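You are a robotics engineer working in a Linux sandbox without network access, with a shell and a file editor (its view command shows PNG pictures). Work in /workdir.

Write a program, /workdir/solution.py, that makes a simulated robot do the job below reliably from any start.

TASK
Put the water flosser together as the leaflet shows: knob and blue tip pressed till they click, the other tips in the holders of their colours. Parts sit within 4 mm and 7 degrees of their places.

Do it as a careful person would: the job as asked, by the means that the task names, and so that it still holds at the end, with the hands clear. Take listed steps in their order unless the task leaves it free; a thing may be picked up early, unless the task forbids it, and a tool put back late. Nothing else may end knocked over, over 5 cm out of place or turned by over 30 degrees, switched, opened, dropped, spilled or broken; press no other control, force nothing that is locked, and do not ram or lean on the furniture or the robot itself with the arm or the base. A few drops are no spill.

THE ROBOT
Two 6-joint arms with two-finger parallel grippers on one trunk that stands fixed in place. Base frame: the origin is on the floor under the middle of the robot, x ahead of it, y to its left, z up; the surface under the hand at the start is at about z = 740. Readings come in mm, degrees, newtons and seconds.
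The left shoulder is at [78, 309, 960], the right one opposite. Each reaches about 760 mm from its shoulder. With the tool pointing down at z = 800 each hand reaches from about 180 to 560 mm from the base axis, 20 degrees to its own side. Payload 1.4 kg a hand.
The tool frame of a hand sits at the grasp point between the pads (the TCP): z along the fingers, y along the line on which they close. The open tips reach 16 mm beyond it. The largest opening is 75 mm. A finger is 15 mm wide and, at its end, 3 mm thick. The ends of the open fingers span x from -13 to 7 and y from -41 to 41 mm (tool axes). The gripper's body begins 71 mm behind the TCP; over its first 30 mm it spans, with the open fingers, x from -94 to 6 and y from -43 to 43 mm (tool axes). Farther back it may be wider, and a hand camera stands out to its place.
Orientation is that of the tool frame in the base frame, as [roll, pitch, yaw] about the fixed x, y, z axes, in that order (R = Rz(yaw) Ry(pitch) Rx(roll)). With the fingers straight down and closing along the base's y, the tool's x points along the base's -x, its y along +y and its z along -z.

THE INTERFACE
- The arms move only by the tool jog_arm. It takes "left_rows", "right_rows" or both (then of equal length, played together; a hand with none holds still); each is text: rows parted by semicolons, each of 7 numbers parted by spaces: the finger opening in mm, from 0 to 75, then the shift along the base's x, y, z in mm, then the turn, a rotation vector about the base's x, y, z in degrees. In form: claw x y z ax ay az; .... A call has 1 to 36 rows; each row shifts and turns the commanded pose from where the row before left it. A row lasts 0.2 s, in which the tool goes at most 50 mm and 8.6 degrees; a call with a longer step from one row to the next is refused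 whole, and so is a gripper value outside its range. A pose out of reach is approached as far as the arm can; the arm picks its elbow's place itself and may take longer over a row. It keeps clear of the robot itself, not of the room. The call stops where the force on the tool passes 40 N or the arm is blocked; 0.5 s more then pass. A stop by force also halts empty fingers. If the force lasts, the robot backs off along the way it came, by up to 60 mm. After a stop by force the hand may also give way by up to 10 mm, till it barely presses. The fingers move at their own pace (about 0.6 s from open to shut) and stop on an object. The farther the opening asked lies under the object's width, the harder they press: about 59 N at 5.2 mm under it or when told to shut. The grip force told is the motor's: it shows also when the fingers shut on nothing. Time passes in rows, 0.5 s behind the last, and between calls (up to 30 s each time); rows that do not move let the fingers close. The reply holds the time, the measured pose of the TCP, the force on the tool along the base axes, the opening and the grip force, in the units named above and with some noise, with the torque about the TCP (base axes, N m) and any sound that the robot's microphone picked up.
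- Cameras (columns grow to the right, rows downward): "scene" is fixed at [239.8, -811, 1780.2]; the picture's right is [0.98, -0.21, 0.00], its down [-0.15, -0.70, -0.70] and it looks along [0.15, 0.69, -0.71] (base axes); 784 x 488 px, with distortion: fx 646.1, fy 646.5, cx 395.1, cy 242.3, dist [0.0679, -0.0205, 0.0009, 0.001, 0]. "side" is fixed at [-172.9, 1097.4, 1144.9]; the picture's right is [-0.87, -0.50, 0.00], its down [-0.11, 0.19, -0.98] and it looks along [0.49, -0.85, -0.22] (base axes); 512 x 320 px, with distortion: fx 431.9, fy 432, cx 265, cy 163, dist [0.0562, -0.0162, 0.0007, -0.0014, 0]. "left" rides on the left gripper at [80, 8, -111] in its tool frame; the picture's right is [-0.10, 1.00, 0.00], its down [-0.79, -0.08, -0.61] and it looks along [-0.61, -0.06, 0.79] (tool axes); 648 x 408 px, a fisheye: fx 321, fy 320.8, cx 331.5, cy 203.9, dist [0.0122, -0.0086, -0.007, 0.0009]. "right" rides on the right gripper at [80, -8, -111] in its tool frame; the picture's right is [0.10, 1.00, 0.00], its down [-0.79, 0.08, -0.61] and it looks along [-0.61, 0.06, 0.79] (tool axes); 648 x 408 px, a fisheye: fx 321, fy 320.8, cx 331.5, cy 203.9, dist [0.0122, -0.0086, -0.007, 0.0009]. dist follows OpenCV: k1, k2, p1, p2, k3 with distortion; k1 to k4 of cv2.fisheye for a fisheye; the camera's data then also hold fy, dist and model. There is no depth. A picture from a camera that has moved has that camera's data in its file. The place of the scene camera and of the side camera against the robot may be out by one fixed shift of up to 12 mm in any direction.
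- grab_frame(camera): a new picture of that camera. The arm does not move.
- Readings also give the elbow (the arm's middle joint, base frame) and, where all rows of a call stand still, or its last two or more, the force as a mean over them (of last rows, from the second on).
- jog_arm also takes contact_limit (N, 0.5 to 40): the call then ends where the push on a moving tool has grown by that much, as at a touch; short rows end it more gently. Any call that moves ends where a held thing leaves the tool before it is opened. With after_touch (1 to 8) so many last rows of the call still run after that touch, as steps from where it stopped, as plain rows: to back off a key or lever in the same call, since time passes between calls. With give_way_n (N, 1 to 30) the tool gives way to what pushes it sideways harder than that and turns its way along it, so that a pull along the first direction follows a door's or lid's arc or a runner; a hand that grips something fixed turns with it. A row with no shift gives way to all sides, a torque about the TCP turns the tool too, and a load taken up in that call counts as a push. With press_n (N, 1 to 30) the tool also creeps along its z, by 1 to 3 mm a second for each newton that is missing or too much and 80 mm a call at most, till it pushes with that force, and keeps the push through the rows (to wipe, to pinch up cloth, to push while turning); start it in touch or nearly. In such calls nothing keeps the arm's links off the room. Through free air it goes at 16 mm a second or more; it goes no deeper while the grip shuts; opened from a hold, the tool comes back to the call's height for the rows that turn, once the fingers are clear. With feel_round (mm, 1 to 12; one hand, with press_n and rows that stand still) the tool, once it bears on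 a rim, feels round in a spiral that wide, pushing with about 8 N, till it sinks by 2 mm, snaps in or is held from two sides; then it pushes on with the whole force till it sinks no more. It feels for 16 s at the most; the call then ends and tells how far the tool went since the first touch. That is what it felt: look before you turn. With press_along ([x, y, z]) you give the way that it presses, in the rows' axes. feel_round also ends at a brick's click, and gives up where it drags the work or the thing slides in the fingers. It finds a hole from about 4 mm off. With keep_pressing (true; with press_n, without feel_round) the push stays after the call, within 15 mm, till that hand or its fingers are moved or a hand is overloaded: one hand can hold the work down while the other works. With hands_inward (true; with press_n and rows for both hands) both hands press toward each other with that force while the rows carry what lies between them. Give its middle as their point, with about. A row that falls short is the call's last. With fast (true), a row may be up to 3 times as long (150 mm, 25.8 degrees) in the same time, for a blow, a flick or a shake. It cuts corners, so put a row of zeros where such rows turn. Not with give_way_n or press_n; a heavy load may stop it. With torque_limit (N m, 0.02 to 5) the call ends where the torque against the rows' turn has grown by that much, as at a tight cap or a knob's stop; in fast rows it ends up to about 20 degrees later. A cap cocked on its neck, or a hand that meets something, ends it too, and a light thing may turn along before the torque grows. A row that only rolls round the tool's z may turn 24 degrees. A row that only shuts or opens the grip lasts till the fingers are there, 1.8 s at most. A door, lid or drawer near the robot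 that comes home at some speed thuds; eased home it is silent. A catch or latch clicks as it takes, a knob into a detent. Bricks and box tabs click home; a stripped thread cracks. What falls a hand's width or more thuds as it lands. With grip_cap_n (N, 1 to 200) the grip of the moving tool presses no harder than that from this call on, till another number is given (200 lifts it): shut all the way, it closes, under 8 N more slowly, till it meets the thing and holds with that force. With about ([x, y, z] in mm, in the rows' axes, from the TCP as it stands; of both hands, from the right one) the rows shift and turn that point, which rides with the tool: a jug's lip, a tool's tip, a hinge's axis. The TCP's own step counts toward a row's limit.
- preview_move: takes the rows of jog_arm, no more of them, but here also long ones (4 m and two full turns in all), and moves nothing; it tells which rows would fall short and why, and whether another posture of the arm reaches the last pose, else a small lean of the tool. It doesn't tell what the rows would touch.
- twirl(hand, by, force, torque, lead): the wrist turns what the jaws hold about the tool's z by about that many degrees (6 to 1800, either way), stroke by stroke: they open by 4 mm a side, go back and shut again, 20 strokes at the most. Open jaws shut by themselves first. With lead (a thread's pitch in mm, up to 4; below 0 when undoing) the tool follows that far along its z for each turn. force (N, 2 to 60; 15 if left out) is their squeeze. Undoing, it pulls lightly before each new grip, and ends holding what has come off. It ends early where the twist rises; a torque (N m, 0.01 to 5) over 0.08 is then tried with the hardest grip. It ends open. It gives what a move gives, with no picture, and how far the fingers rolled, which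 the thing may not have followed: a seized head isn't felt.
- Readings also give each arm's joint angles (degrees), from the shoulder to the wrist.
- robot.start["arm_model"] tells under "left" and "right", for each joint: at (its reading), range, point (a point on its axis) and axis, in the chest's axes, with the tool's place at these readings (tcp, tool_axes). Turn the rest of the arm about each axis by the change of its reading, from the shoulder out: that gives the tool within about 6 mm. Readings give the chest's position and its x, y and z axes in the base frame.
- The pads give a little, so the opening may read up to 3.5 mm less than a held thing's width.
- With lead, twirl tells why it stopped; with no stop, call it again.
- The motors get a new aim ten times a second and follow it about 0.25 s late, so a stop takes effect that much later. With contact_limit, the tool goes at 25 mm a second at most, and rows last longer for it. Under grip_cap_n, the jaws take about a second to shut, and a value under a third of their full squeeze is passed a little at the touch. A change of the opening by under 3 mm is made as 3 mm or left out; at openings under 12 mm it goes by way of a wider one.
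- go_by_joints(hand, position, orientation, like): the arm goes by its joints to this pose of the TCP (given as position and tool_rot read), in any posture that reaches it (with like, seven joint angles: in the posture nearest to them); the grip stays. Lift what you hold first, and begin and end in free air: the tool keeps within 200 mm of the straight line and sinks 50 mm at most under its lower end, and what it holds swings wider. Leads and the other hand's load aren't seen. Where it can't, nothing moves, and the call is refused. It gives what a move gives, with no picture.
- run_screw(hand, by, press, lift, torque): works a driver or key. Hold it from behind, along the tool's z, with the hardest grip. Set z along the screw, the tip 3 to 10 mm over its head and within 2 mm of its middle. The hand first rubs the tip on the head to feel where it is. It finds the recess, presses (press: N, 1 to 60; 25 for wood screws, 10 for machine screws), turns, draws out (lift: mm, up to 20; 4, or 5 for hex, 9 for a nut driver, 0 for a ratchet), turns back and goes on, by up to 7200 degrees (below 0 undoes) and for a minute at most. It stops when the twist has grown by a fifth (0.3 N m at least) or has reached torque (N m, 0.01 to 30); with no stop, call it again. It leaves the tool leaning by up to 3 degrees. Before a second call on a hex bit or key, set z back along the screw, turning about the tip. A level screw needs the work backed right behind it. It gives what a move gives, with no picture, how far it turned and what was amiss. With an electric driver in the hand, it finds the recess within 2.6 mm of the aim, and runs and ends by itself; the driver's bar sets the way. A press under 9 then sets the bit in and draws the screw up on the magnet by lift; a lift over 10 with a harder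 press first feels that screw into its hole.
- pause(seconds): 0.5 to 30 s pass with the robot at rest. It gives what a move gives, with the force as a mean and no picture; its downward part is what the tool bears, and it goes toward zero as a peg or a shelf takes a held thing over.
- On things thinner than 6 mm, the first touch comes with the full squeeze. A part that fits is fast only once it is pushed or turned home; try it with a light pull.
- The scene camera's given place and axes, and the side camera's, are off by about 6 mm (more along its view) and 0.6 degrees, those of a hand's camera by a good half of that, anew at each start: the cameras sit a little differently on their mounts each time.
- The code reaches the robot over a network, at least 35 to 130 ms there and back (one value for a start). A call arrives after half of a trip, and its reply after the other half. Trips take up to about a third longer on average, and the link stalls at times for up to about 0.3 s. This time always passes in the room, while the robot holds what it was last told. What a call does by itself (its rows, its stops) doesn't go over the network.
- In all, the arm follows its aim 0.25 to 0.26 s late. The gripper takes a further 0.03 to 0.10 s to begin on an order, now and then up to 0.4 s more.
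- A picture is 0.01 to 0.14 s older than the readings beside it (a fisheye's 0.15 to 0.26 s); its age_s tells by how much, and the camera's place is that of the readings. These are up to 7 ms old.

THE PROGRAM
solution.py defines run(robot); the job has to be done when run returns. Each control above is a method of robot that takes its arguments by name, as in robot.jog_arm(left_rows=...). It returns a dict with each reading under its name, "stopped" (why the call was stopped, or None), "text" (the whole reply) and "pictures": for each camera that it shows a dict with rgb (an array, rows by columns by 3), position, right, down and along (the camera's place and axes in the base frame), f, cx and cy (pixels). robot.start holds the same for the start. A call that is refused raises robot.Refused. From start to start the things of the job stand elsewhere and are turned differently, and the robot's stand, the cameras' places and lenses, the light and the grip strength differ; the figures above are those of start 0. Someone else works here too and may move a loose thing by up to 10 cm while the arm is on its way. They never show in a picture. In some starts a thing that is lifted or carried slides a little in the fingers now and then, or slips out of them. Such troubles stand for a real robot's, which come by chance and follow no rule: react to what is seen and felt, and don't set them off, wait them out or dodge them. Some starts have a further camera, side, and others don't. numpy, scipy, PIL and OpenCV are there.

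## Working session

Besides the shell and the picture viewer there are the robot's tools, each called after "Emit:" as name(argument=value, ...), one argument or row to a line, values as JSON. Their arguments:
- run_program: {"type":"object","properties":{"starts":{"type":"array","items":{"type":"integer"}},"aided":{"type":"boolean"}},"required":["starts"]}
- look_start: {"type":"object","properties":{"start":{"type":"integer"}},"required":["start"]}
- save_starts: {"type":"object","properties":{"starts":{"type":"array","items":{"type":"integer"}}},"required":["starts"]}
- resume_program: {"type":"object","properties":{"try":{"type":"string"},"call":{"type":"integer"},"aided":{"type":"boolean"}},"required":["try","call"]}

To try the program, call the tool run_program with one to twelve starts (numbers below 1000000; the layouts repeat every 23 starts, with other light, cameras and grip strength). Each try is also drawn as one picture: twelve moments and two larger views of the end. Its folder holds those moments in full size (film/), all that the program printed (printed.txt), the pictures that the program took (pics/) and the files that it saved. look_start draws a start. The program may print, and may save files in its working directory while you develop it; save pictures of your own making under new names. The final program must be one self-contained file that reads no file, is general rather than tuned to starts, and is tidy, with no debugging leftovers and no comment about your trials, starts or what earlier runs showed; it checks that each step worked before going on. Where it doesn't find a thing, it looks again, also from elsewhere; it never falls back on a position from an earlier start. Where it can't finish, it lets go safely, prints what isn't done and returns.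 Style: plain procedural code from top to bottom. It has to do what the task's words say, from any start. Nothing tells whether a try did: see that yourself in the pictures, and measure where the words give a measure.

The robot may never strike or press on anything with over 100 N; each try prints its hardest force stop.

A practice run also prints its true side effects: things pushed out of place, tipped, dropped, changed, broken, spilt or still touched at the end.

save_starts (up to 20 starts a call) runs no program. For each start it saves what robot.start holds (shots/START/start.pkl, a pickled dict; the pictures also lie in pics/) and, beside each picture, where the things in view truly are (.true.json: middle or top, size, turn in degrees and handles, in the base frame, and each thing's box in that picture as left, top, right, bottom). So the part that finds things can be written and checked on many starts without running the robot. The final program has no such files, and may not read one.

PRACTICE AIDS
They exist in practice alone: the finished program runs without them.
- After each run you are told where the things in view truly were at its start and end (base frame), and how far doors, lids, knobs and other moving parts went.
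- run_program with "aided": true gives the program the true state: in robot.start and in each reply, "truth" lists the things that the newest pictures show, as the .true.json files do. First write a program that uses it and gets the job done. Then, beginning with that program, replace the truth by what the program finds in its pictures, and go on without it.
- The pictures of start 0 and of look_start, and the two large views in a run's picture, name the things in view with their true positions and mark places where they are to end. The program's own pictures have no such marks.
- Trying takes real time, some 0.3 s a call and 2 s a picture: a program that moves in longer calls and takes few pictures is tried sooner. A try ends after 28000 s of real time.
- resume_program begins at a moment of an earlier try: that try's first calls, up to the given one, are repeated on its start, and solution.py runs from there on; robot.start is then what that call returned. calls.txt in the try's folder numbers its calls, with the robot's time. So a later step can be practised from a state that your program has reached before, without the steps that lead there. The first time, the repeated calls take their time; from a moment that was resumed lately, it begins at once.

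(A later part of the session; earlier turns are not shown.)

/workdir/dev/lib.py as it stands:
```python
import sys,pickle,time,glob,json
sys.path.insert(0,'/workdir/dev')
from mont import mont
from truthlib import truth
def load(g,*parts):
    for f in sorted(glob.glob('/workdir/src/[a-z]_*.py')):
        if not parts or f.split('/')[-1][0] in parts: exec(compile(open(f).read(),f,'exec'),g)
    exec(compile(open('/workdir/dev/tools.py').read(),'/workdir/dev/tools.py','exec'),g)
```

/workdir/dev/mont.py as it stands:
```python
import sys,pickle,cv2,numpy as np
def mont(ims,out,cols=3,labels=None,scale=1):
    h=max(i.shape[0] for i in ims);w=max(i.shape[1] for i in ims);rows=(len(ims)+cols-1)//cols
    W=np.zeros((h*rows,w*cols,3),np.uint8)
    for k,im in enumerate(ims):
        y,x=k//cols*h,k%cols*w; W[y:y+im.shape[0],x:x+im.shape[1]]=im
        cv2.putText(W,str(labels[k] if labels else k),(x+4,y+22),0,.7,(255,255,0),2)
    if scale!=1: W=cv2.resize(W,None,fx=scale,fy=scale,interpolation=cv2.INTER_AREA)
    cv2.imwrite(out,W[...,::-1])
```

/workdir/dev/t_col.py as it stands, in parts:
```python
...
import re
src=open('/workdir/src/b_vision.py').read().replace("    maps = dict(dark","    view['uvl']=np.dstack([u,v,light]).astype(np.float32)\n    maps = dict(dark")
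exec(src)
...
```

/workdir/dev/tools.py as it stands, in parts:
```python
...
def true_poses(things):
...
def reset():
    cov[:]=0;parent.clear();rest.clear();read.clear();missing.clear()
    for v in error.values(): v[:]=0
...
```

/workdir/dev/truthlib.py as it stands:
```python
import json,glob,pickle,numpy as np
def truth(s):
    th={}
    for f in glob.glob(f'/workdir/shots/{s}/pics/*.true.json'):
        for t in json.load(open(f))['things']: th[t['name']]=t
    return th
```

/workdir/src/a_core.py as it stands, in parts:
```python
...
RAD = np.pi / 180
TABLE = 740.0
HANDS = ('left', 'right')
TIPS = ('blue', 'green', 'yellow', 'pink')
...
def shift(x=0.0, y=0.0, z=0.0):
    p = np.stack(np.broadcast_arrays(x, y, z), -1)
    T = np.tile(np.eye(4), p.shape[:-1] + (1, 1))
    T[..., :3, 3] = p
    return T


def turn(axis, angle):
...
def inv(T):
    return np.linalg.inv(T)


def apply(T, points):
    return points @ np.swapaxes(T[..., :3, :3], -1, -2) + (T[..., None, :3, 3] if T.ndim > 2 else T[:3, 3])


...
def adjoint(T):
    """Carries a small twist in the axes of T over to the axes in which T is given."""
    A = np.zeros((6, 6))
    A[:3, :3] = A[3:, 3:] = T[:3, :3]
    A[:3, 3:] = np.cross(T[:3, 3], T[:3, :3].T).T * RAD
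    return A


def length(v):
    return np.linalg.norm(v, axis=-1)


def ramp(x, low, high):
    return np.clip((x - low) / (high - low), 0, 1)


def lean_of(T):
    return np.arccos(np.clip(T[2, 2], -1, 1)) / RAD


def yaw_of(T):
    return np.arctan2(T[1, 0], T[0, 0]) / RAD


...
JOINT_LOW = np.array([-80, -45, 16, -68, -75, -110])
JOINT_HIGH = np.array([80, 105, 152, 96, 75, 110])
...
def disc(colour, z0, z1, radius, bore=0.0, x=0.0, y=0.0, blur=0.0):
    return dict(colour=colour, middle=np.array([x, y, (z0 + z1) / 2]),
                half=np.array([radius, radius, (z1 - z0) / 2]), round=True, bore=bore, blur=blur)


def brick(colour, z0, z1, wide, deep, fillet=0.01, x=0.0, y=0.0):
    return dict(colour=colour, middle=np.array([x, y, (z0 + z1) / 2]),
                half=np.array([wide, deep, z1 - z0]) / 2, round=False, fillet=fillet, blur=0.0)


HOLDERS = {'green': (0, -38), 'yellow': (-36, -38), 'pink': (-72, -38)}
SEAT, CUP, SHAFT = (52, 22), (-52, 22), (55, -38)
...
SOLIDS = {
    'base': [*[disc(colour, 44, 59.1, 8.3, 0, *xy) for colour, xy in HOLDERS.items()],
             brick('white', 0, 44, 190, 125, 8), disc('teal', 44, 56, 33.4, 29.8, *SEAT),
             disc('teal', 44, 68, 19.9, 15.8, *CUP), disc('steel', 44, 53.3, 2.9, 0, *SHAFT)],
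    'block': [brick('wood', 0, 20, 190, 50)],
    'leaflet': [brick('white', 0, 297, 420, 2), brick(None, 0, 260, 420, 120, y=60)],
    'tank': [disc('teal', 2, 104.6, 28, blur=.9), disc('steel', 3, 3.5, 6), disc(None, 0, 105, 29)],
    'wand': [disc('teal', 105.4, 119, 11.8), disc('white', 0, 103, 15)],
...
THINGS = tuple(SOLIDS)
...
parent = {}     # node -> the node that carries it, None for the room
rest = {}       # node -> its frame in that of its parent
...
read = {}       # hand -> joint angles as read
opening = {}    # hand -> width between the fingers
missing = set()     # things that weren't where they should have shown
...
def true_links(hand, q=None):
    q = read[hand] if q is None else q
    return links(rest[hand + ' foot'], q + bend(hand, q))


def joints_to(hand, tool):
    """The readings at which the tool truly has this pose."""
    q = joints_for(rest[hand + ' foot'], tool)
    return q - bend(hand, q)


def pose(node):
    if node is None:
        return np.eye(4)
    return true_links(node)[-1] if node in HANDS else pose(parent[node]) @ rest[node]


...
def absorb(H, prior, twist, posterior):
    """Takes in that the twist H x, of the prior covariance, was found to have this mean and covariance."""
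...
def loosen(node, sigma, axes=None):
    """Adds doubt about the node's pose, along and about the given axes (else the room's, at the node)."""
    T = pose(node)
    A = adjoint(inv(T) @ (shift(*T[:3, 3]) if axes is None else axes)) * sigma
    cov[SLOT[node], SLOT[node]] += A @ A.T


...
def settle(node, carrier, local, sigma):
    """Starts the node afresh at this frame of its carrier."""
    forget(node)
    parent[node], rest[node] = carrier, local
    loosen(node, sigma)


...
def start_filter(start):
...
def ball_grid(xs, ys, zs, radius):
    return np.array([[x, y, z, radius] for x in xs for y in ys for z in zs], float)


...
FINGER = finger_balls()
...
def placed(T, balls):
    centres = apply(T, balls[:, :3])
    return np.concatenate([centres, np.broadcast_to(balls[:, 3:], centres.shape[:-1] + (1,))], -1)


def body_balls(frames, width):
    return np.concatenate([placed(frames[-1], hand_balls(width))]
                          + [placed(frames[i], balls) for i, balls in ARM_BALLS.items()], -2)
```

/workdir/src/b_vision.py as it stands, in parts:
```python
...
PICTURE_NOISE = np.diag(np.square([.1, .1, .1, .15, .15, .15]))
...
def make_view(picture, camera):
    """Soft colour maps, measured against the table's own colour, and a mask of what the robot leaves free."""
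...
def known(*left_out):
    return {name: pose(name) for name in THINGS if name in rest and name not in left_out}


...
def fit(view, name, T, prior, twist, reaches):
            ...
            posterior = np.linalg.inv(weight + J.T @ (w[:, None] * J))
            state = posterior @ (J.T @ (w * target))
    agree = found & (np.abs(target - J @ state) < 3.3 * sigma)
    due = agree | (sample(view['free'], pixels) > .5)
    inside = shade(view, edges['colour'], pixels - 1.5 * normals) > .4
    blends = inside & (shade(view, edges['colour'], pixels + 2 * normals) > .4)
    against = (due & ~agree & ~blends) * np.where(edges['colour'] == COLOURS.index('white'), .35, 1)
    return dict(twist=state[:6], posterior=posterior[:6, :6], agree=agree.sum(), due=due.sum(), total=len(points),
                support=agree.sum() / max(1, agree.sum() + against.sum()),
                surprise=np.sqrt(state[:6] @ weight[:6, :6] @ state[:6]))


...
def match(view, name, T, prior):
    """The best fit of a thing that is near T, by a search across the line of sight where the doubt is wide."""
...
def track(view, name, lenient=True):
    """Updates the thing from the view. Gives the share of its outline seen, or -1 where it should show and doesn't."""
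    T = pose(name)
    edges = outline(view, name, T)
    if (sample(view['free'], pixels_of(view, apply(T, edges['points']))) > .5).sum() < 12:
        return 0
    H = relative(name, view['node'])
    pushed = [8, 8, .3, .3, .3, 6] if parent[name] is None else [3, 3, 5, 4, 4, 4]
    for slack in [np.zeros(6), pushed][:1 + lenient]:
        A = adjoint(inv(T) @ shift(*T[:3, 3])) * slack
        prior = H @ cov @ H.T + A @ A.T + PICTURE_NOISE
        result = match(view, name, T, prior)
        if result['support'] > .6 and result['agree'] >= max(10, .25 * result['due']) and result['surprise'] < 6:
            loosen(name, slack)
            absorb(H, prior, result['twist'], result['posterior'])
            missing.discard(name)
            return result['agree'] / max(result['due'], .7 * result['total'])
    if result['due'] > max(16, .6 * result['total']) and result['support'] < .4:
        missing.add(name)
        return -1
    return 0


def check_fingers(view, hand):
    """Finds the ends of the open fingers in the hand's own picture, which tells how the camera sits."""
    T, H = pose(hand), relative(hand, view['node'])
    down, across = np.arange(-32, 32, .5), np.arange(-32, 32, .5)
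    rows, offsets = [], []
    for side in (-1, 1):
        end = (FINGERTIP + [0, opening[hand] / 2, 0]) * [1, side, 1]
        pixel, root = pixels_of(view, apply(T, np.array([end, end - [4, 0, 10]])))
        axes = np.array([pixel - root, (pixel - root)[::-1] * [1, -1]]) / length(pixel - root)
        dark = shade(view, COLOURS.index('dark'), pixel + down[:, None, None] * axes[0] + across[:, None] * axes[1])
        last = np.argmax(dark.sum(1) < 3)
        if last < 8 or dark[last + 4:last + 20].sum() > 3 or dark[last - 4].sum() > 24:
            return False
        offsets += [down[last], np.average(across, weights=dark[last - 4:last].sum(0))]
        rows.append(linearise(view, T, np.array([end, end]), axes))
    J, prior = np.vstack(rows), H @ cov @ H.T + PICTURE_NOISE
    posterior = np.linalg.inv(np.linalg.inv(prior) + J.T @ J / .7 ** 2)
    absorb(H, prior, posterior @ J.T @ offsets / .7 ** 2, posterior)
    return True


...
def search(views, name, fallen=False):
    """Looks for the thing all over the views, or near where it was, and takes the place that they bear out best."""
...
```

View /tmp/a.png

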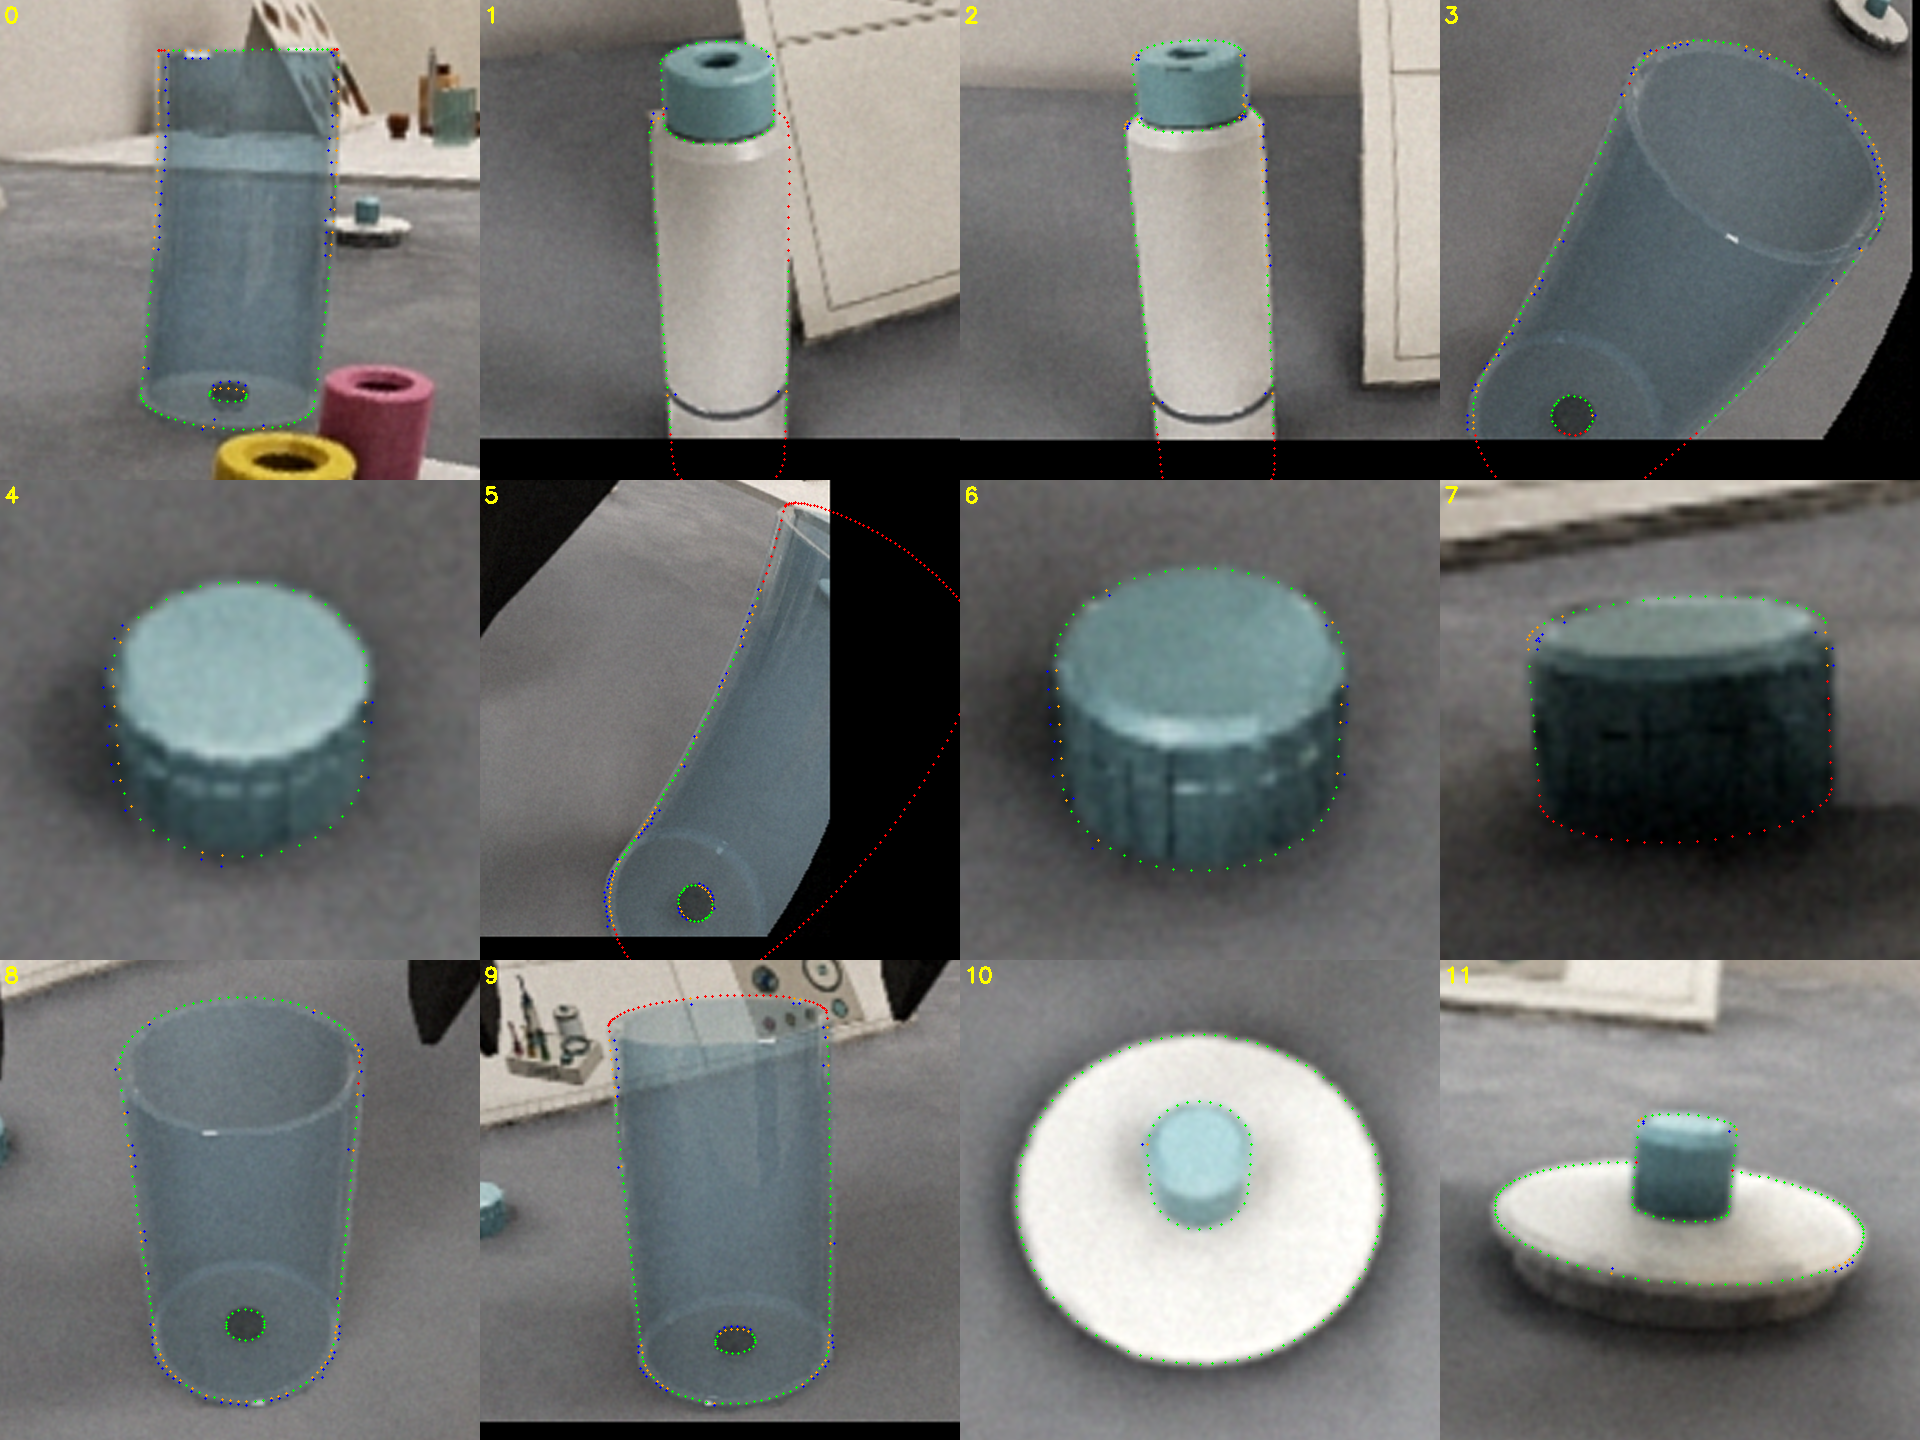

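```bash
cd /workdir/src; python - <<'E'
s=open('a_core.py').read()
s=s.replace("disc('steel', 3, 3.5, 6)","disc('steel', 3.2, 4.4, 6)")
open('a_core.py','w').write(s)
s=open('b_vision.py').read()
a=s.index("    pushed = [8"); b=s.index("def check_fingers")
s=s[:a]+'''    result = match(view, name, T, H @ cov @ H.T + PICTURE_NOISE)
    if lenient and (result['support'] < .6 or result['surprise'] > 6):
        pushed = [8, 8, .3, .3, .3, 6] if parent[name] is None and lean_of(T) < 10 else [4, 4, 6, 5, 5, 5]
        A = adjoint(inv(T) @ shift(*T[:3, 3])) * pushed
        second = match(view, name, T, H @ cov @ H.T + A @ A.T + PICTURE_NOISE)
        if second['support'] > .75 and second['share'] > .45 and second['surprise'] < 5:
            loosen(name, pushed)
            result = second
    if result['support'] > .6 and result['agree'] >= max(10, .25 * result['due']) and result['surprise'] < 6:
        absorb(H, H @ cov @ H.T + PICTURE_NOISE, result['twist'], result['posterior'])
        missing.discard(name)
        return result['share']
    if result['due'] > max(16, .6 * result['total']) and result['support'] < .4:
        missing.add(name)
        return -1
    return 0


'''+s[b:]
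s=s.replace("""                support=agree.sum() / max(1, agree.sum() + against.sum()),
""","""                support=agree.sum() / max(1, agree.sum() + against.sum()),
                share=agree.sum() / max(1, due.sum(), .7 * len(points)),
""")
open('b_vision.py','w').write(s)
E
cat > c_plan.py <<'E'


# ---------------------------------------------------------------- room to move

SLAB = brick(None, 700, 835, 250, 880, x=40)
FAR = 60.0


def distance_to(solid, points):
    d = np.abs(points - solid['middle']) - solid['half']
    if solid['round']:
        across = length(points[..., :2] - solid['middle'][:2])
        wall = across - solid['half'][0]
        d = np.stack([np.maximum(wall, solid['bore'] - across) if solid['bore'] else wall, d[..., 2]], -1)
    return length(np.maximum(d, 0)) + np.minimum(d.max(-1), 0)


def gaps(balls, frames):
    """For each set of balls its least distance to the table, to the robot's slab and to each of these things."""
    out = [(balls[..., 2] - balls[..., 3]).min(-1) - TABLE,
           (distance_to(SLAB, balls[..., :3]) - balls[..., 3]).min(-1)]
    for name, T in frames.items():
        local = apply(inv(T), balls[..., :3])
        low = np.min([solid['middle'] - solid['half'] for solid in SOLIDS[name]], 0)
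        high = np.max([solid['middle'] + solid['half'] for solid in SOLIDS[name]], 0)
        near = np.maximum(low - local, local - high).max(-1) < FAR + balls[..., 3]
        gap = np.full(near.shape, FAR)
        gap[near] = np.min([distance_to(solid, local[near]) for solid in SOLIDS[name]], 0) - balls[near][:, 3]
        out.append(gap.min(-1))
    return np.minimum(np.stack(out, -1), FAR)


def part_balls(name):
    """Balls that cover a round part."""
    balls = []
    for solid in SOLIDS[name]:
        radius, half = solid['half'][0], solid['half'][2]
        size = max(min(radius, half, 12), 3)
        heights = solid['middle'][2] + np.linspace(-1, 1, int(2 * half / size) + 1) * max(half - size, 0)
        for a in np.arange(0, 6.28, .785) if radius > size + 1 else [0]:
            ring = max(radius - size, 0)
            balls.append(ball_grid([ring * np.cos(a)], [ring * np.sin(a)], heights, size))
    return np.vstack(balls)


def held_by(hand):
    return next((name for name in THINGS if name in rest and parent[name] == hand), None)


def other_than(hand):
    return HANDS[1 - HANDS.index(hand)]


def strain(q):
    """Cost of a posture: infinite beyond the joints' limits, high near them."""
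    spare = np.minimum(q - JOINT_LOW, JOINT_HIGH - q)
    cost = 3 * (ramp(spare, 22, 0) ** 2).sum(-1) + (q[..., 4] / 45) ** 2 + .4 * (q[..., 5] / 90) ** 2
    return np.where((spare > 0).all(-1), cost, np.inf)


def path_room(hand, path, width):
    """Least distance from everything at each posture, for the arm and what it holds."""
    frames, load = true_links(hand, path), held_by(hand)
    balls = body_balls(frames, width)
    if load:
        balls = np.concatenate([balls, placed(frames[-1] @ rest[load], part_balls(load))], -2)
    other = body_balls(true_links(other_than(hand)), opening[other_than(hand)])[2 * len(FINGER)::2]
    apart = length(balls[:, ::2, None, :3] - other[:, :3]) - balls[:, ::2, None, 3] - other[:, 3] - 30
    return np.minimum(gaps(balls, known(load)).min(-1), apart.min((1, 2)))


def route(hand, goal, width):
    """Waypoints in joint space that keep well clear, or as clear as the two ends allow; None if there are none."""
    detours = [np.zeros(6)] + [size * np.array(way) for size in (7, 15, 26, 40)
                               for way in ((0, -1, 0, .6, 0, 0), (0, -1.3, .8, .4, 0, 0))]
    first, last = (np.clip(q + detours, np.minimum(JOINT_LOW, q), np.maximum(JOINT_HIGH, q)) for q in (read[hand], goal))
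    best, least = None, np.inf
    for i, j in sorted(itertools.product(range(len(detours)), repeat=2), key=sum):
        corners = [read[hand], first[i], last[j], goal]
        path = np.vstack([np.linspace(a, b, int(np.abs((b - a) * [1, 1, 1, .6, .5, .3]).max() / 2) + 2)
                          for a, b in zip(corners, corners[1:])])
        room = path_room(hand, path, width)
        gone = np.r_[0, np.cumsum(length(np.diff(true_links(hand, path)[-1][:, :3, 3], axis=0)))]
        wanted = np.minimum(30, np.minimum(room[0] + .25 * gone, room[-1] + .25 * (gone[-1] - gone)) - 2)
        lack = (wanted - room).max()
        if lack < least and room.min() > min(8, room[0] - 2, room[-1] - 2):
            best, least = corners[1:], lack
        if least <= 0:
            break
    return best


# ---------------------------------------------------------------- grips

ORDER = ('knob', 'tank', 'lid', 'wand', 'blue', 'green', 'yellow', 'pink')
# What each part goes onto, its frame there, and how far above that it first meets the rim.
PLACES = {'knob': ('base', shift(*SHAFT, 45), 8.5), 'tank': ('base', shift(*SEAT, 44), 12),
          'lid': ('tank', shift(z=97), 8), 'wand': ('base', shift(*CUP, 44), 24),
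          'blue': ('wand', shift(z=105), 14),
          **{tip: ('base', shift(*xy, 45), 14) for tip, xy in HOLDERS.items()}}
# Where the fingers may take each part: the height of their lowest corner, the width there, the squeeze, a cost.
HOLDS = {'knob': [(4, 26, 200, 0)], 'lid': [(14, 15, 200, 0)], 'tank': [(55, 58, 25, 0), (75, 58, 25, .5)],
         'wand': [(62, 30, 200, 0), (82, 30, 200, .5)], 'base': [(50, 40, 200, 0)],
         **{tip: [(18, 14, 200, 0), (42, 4.5, 200, 1.5)] for tip in TIPS}}
TILTS = (-15, 0, 10, 20, 30, 40, 50, 60, 70)
SPINS = np.arange(0, 360, 12)
BACK = 70.0


def grip_frame(height, tilt):
    """The tool in a part's frame, leaning by tilt, with the part's axis well inside the pads."""
    inset = 13 * np.cos(tilt * RAD) - 5.5
    return shift(-inset, 0, height - 13 * min(0, np.sin(tilt * RAD))) @ turn('y', 180 - tilt) @ shift(-6, 0, -16)


def open_width(width):
    return min(75, width + 15)


def rate(hand, tools, width, frames, rise):
    """Cost of each tool pose for taking or leaving a part: there, backed off along the fingers, and risen."""
    cost = np.zeros(len(tools))
    moves = [(shift(), shift(), 1), (shift(), shift(z=-BACK / 3), .3), (shift(), shift(z=-BACK), .3),
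             (shift(z=rise), shift(), .3)]
    postures = [joints_to(hand, before @ tools @ after) for before, after, _ in moves]
    for q, (_, _, weight) in zip(postures, moves):
        cost += weight * strain(q)
    for q, (_, _, weight) in zip(postures, moves):
        fit_for_it = np.isfinite(cost)
        if fit_for_it.any():
            gap = gaps(body_balls(true_links(hand, q[fit_for_it]), width), frames)
            cost[fit_for_it] += np.where(gap.min(-1) > 1, weight * 3 * (ramp(gap, 14, 1) ** 2).sum(-1), np.inf)
    return cost


def grip_table(hand, name, T, frames):
    """Tool frames in the part's frame by kind of grip and spin about its axis, and their costs with the part at T."""
    grips = np.array([turn('z', SPINS) @ grip_frame(hold[0], tilt) for hold in HOLDS[name] for tilt in TILTS])
    costs = [rate(hand, (T @ group).reshape(-1, 4, 4), open_width(hold[1]), {**frames, name: T}, 40)
             for hold, group in zip(HOLDS[name], np.split(grips, len(HOLDS[name])))]
    return grips, np.concatenate(costs).reshape(grips.shape[:2])


def plan_transfer(name, goal, start=None, frames=None, hands=HANDS):
    """The cheapest hand and grip with which the part can be taken where it is and left at the goal."""
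    start = pose(name) if start is None else start
    frames = known(name) if frames is None else frames
    best = dict(cost=np.inf)
    for hand in hands:
        grips, taking = grip_table(hand, name, start, frames)
        if np.isfinite(taking).any():
            liking = [hold[3] + ((tilt - 22) / 28) ** 2 for hold in HOLDS[name] for tilt in TILTS]
            costs = taking.min(1) + grip_table(hand, name, goal, frames)[1].min(1) + liking
            kind = costs.argmin()
            if costs[kind] < best['cost']:
                best = dict(cost=costs[kind], hand=hand, grip=grips[kind, taking[kind].argmin()],
                            hold=HOLDS[name][kind // len(TILTS)])
    return best


def place_of(name):
    return pose(PLACES[name][0]) @ PLACES[name][1]
E
cat >> ../dev/tools.py <<'E'
def layout(s):
    reset(); d=pickle.load(open(f'/workdir/shots/{s}/start.pkl','rb')); start_filter(d)
    P=true_poses(truth(s).values()); P['leaflet']=pickle.load(open('/workdir/dev/leaf.pkl','rb'))[s]
    for n in P: settle(n,None,P[n],[.5]*6)
    return d
def describe(p):
    if not np.isfinite(p['cost']): return '   --     '
    g=p['grip']; return '%s%2.0f/%2.0f:%4.1f'%(p['hand'][0].upper(),p['hold'][0],180-lean_of(g),p['cost'])
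E
cat > ../dev/t_leaf.py <<'E'
from lib import *
load(globals(),'a','b')
out={}
for s in range(23):
    reset(); d=pickle.load(open(f'/workdir/shots/{s}/start.pkl','rb')); start_filter(d)
    P=true_poses(truth(s).values());P.pop('leaflet',0)
    for n in P: settle(n,None,P[n],[.5,.5,.3,.1,.1,.5])
    V=[make_view(d['pictures'][c],c) for c in ('scene','left','right')]
    for n in ('base','block','lid','knob'): track(V[0],n,False)
    ok=search(V[:1],'leaflet') or search(V,'leaflet')
    T=pose('leaflet');out[s]=T
    front=min(P[n][0,3]-r for n,r in (('tank',29),('wand',15),('lid',29),('knob',13)))
    for n,a,b in(('base',95,62),('block',95,25)): front=min(front,P[n][0,3]-abs(a*P[n][0,0])-abs(b*P[n][0,1]))
    print(s,ok,T[:3,3].round(0),round(yaw_of(T)),round(lean_of(T),1),'front',round(front),{n:P[n][:2,3].astype(int).tolist() for n in('base','block','knob','tank','lid','wand')},round(yaw_of(P['base'])),flush=True)
pickle.dump(out,open('leaf.pkl','wb'))
E
cat > ../dev/t_plan.py <<'E'
from lib import *
load(globals(),'a','b','c')
for s in range(23):
    layout(s);t=time.time();o=[]
    for n in ORDER:
        o.append(describe(plan_transfer(n,place_of(n)))); settle(n,PLACES[n][0],PLACES[n][1],[.5]*6)
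    print('%2d'%s,pose('base')[:2,3].astype(int),'%4.0f'%yaw_of(pose('base')),' '.join(o),'%.1fs'%(time.time()-t),flush=True)
E
cd ../dev; python t_leaf.py; python t_plan.py
```

```text
0 True [707. -27. 740.] -84 30.3 front 264 {'base': [337, 338], 'block': [502, 324], 'knob': [570, 151], 'tank': [441, 100], 'lid': [470, -248], 'wand': [641, 210]} 83
1 True [782. 201. 740.] -97 30.5 front 394 {'base': [659, -39], 'block': [435, 397], 'knob': [600, 217], 'tank': [438, -6], 'lid': [572, 136], 'wand': [664, 273]} 89
2 True [799.  18. 740.] -84 31.0 front 356 {'base': [598, -21], 'block': [486, 200], 'knob': [369, 44], 'tank': [661, -194], 'lid': [423, -157], 'wand': [641, 350]} 149
3 True [771.  21. 740.] -94 30.2 front 373 {'base': [480, 22], 'block': [440, 253], 'knob': [633, 0], 'tank': [689, -224], 'lid': [402, -201], 'wand': [545, 167]} 111
4 True [ 727. -158.  740.] -89 29.2 front 345 {'base': [626, 20], 'block': [429, 181], 'knob': [484, -197], 'tank': [374, -171], 'lid': [625, -365], 'wand': [442, 50]} 93
5 True [677. 115. 740.] -90 30.8 front 312 {'base': [423, 122], 'block': [502, 384], 'knob': [586, 12], 'tank': [366, -54], 'lid': [522, -162], 'wand': [432, 293]} 159
6 True [699. 101. 740.] -89 31.0 front 294 {'base': [538, 86], 'block': [346, 239], 'knob': [365, -84], 'tank': [459, -190], 'lid': [556, -119], 'wand': [387, -4]} -58
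7 True [810. 136. 740.] -101 29.3 front 423 {'base': [522, 42], 'block': [523, 316], 'knob': [705, -187], 'tank': [463, -261], 'lid': [634, -169], 'wand': [736, 225]} -118
8 True [721.  75. 740.] -81 30.6 front 290 {'base': [520, 23], 'block': [353, 308], 'knob': [305, 71], 'tank': [337, -91], 'lid': [427, -238], 'wand': [438, 171]} -139
9 True [667. -37. 740.] -77 30.1 front 246 {'base': [336, -26], 'block': [520, 161], 'knob': [288, -281], 'tank': [539, -33], 'lid': [438, -276], 'wand': [342, 200]} 109
10 True [759. -11. 740.] -93 30.9 front 439 {'base': [634, -6], 'block': [483, 202], 'knob': [472, -120], 'tank': [468, -267], 'lid': [639, -193], 'wand': [486, 399]} -72
11 True [836.  83. 740.] -87 31.0 front 394 {'base': [630, 131], 'block': [422, 309], 'knob': [511, 33], 'tank': [479, 106], 'lid': [527, -53], 'wand': [696, 309]} -85
12 True [840. 130. 740.] -89 30.4 front 387 {'base': [500, 66], 'block': [511, 326], 'knob': [667, 148], 'tank': [443, -113], 'lid': [713, 75], 'wand': [659, 264]} -39
13 True [607. -39. 740.] -91 30.4 front 289 {'base': [497, 94], 'block': [350, 366], 'knob': [370, -66], 'tank': [495, -241], 'lid': [333, -244], 'wand': [621, 225]} 105
14 True [729. -94. 740.] -94 29.5 front 311 {'base': [420, -138], 'block': [389, 138], 'knob': [672, -122], 'tank': [475, -396], 'lid': [377, -323], 'wand': [461, 153]} 49
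15 True [675.  46. 740.] -89 28.3 front 244 {'base': [521, -63], 'block': [335, 324], 'knob': [257, -85], 'tank': [490, 99], 'lid': [283, -16], 'wand': [484, 309]} 169
16 True [693. 267. 740.] -86 30.6 front 318 {'base': [493, 4], 'block': [412, 366], 'knob': [598, 104], 'tank': [347, -200], 'lid': [364, 123], 'wand': [637, 267]} 95
17 True [843. 111. 740.] -82 30.8 front 443 {'base': [591, 93], 'block': [487, 322], 'knob': [484, -3], 'tank': [755, 154], 'lid': [518, -167], 'wand': [571, 235]} -93
18 True [764.  -2. 740.] -100 30.6 front 372 {'base': [510, 74], 'block': [529, 317], 'knob': [385, -114], 'tank': [626, -266], 'lid': [579, -99], 'wand': [664, 32]} 178
19 True [755. 145. 740.] -91 30.2 front 354 {'base': [616, -1], 'block': [445, 298], 'knob': [546, 253], 'tank': [457, -35], 'lid': [383, 105], 'wand': [431, 491]} 115
20 True [690. -25. 740.] -97 29.0 front 361 {'base': [569, 129], 'block': [401, 202], 'knob': [385, -119], 'tank': [532, -126], 'lid': [519, -241], 'wand': [387, 45]} -91
21 True [695.  87. 740.] -91 30.7 front 312 {'base': [558, 144], 'block': [434, 337], 'knob': [332, -77], 'tank': [489, -23], 'lid': [341, 117], 'wand': [587, -60]} 179
22 True [726. 194. 740.] -100 30.7 front 332 {'base': [532, 123], 'block': [541, 351], 'knob': [447, -203], 'tank': [592, -138], 'lid': [361, -59], 'wand': [428, 319]} -166
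 0 [337 338]   83 L 4/30: 4.4 L55/20: 2.4 L14/50: 8.2 L82/30: 2.7 L18/10:15.6 L18/15:11.4 L18/15:10.6 L18/15:10.3 1.3s
 1 [659 -39]   89    --      R55/50: 3.1 L14/50: 5.8 L82/60: 4.0    --         --         --         --      0.8s
 2 [598 -21]  149 R 4/40: 4.8 R55/40: 2.6 R14/30: 5.1 L82/60: 4.9    --      L18/50:11.5    --         --      1.0s
 3 [480  22]  111 R 4/40: 5.9 R55/40: 2.7 R14/30: 4.9 L82/30: 2.2    --      L18/50:16.3    --      R18/50:11.4 1.2s
 4 [626  20]   93 L 4/50: 6.0 L55/40: 2.6 R14/50: 6.0 R62/40: 2.5    --         --         --      R18/50:13.9 1.2s
 5 [423 122]  159 R 4/40: 4.9 R55/20: 2.4 R14/30: 4.9 L82/20: 2.2 L18/20:15.1 L18/50:12.2 L18/10:16.8 L18/10:16.2 1.6s
 6 [538  86]  -58 R 4/30: 4.7 L55/40: 2.7 R14/50: 5.7 L82/20: 2.2 L18/20:15.4 L18/30:10.6 R18/50:11.1 L18/50:10.2 1.6s
 7 [522  42] -118 R 4/50: 5.7 R55/30: 2.4 R14/30: 4.9 L62/50: 3.5    --      L18/50: 9.5 L18/50:10.3 L18/50:10.6 1.1s
 8 [520  23] -139 L 4/20: 4.5 R55/20: 2.4 R14/30: 4.9 L62/30: 2.4    --      L18/40:11.4 L18/15:12.3 L18/50:13.7 1.5s
 9 [336 -26]  109 R 4/10: 4.9 L55/30: 2.4 R14/30: 4.9 L82/20: 2.2 L18/20:19.3 L18/50:12.8 L18/10:16.8 R18/50:12.3 1.7s
10 [634  -6]  -72 R 4/40: 4.7 R55/50: 3.2 R14/50: 6.2 L62/40: 2.9    --      L18/50: 8.9 L18/50: 8.7 L18/50: 8.2 1.1s
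11 [630 131]  -85 R 4/50: 5.8 L55/50: 3.2 L14/50: 5.7 L62/40: 2.6    --      L18/50: 9.7 L18/50:10.4 L18/50:10.4 1.0s
12 [500  66]  -39 L 4/40: 5.3 L55/30: 2.4 L14/50: 8.2 L82/40: 2.5    --      L18/50:11.7 L18/50: 8.8 L18/50: 8.3 1.1s
13 [497  94]  105 L 4/30: 4.4 R55/40: 2.6 L14/40: 5.4 L82/30: 2.2 L18/20:16.1 L18/20:14.2    --      R18/50:11.3 1.2s
14 [ 420 -138]   49 R 4/40: 5.5 R55/20: 2.4 R14/20: 4.9 L82/30: 2.2    --      R18/15:13.3 R18/50:11.0 R18/50: 9.6 1.5s
15 [521 -63]  169 R 4/20: 4.6 L55/30: 2.4 R14/30: 4.9 L82/50: 4.5    --      L18/30:12.4    --         --      1.2s
16 [493   4]   95 L 4/30: 4.5 R75/30: 2.5 R14/30: 4.9 L82/30: 2.2    --      L18/20:18.4    --      R18/50:11.6 1.1s
17 [591  93]  -93 L 4/30: 4.5 L75/70: 7.1 L14/50: 5.8 L62/30: 2.4    --      L18/50:10.0 L18/50:10.4 L18/50: 9.6 1.0s
18 [510  74]  178 R 4/30: 4.5 R55/30: 2.4 R14/30: 4.9 L82/50: 3.1    --      L18/50: 9.4    --         --      1.0s
19 [616  -1]  115 L 4/40: 5.9 L55/30: 2.5 L14/40: 5.2 L82/50: 3.2    --         --         --         --      1.0s
20 [569 129]  -91 L 4/20: 4.5 L55/40: 2.7 R14/50: 5.9 L82/30: 2.2    --      L18/50: 9.8 L18/50:10.9 L18/50:10.7 1.5s
21 [558 144]  179 L 4/30: 4.6 L55/20: 2.4 L14/30: 4.9 L62/40: 2.7    --      L18/50:11.2    --         --      1.5s
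22 [532 123] -166 L 4/40: 4.8 R55/30: 2.5 L14/30: 4.9 L82/30: 2.2    --      L18/50:10.6    --         --      1.5s
```

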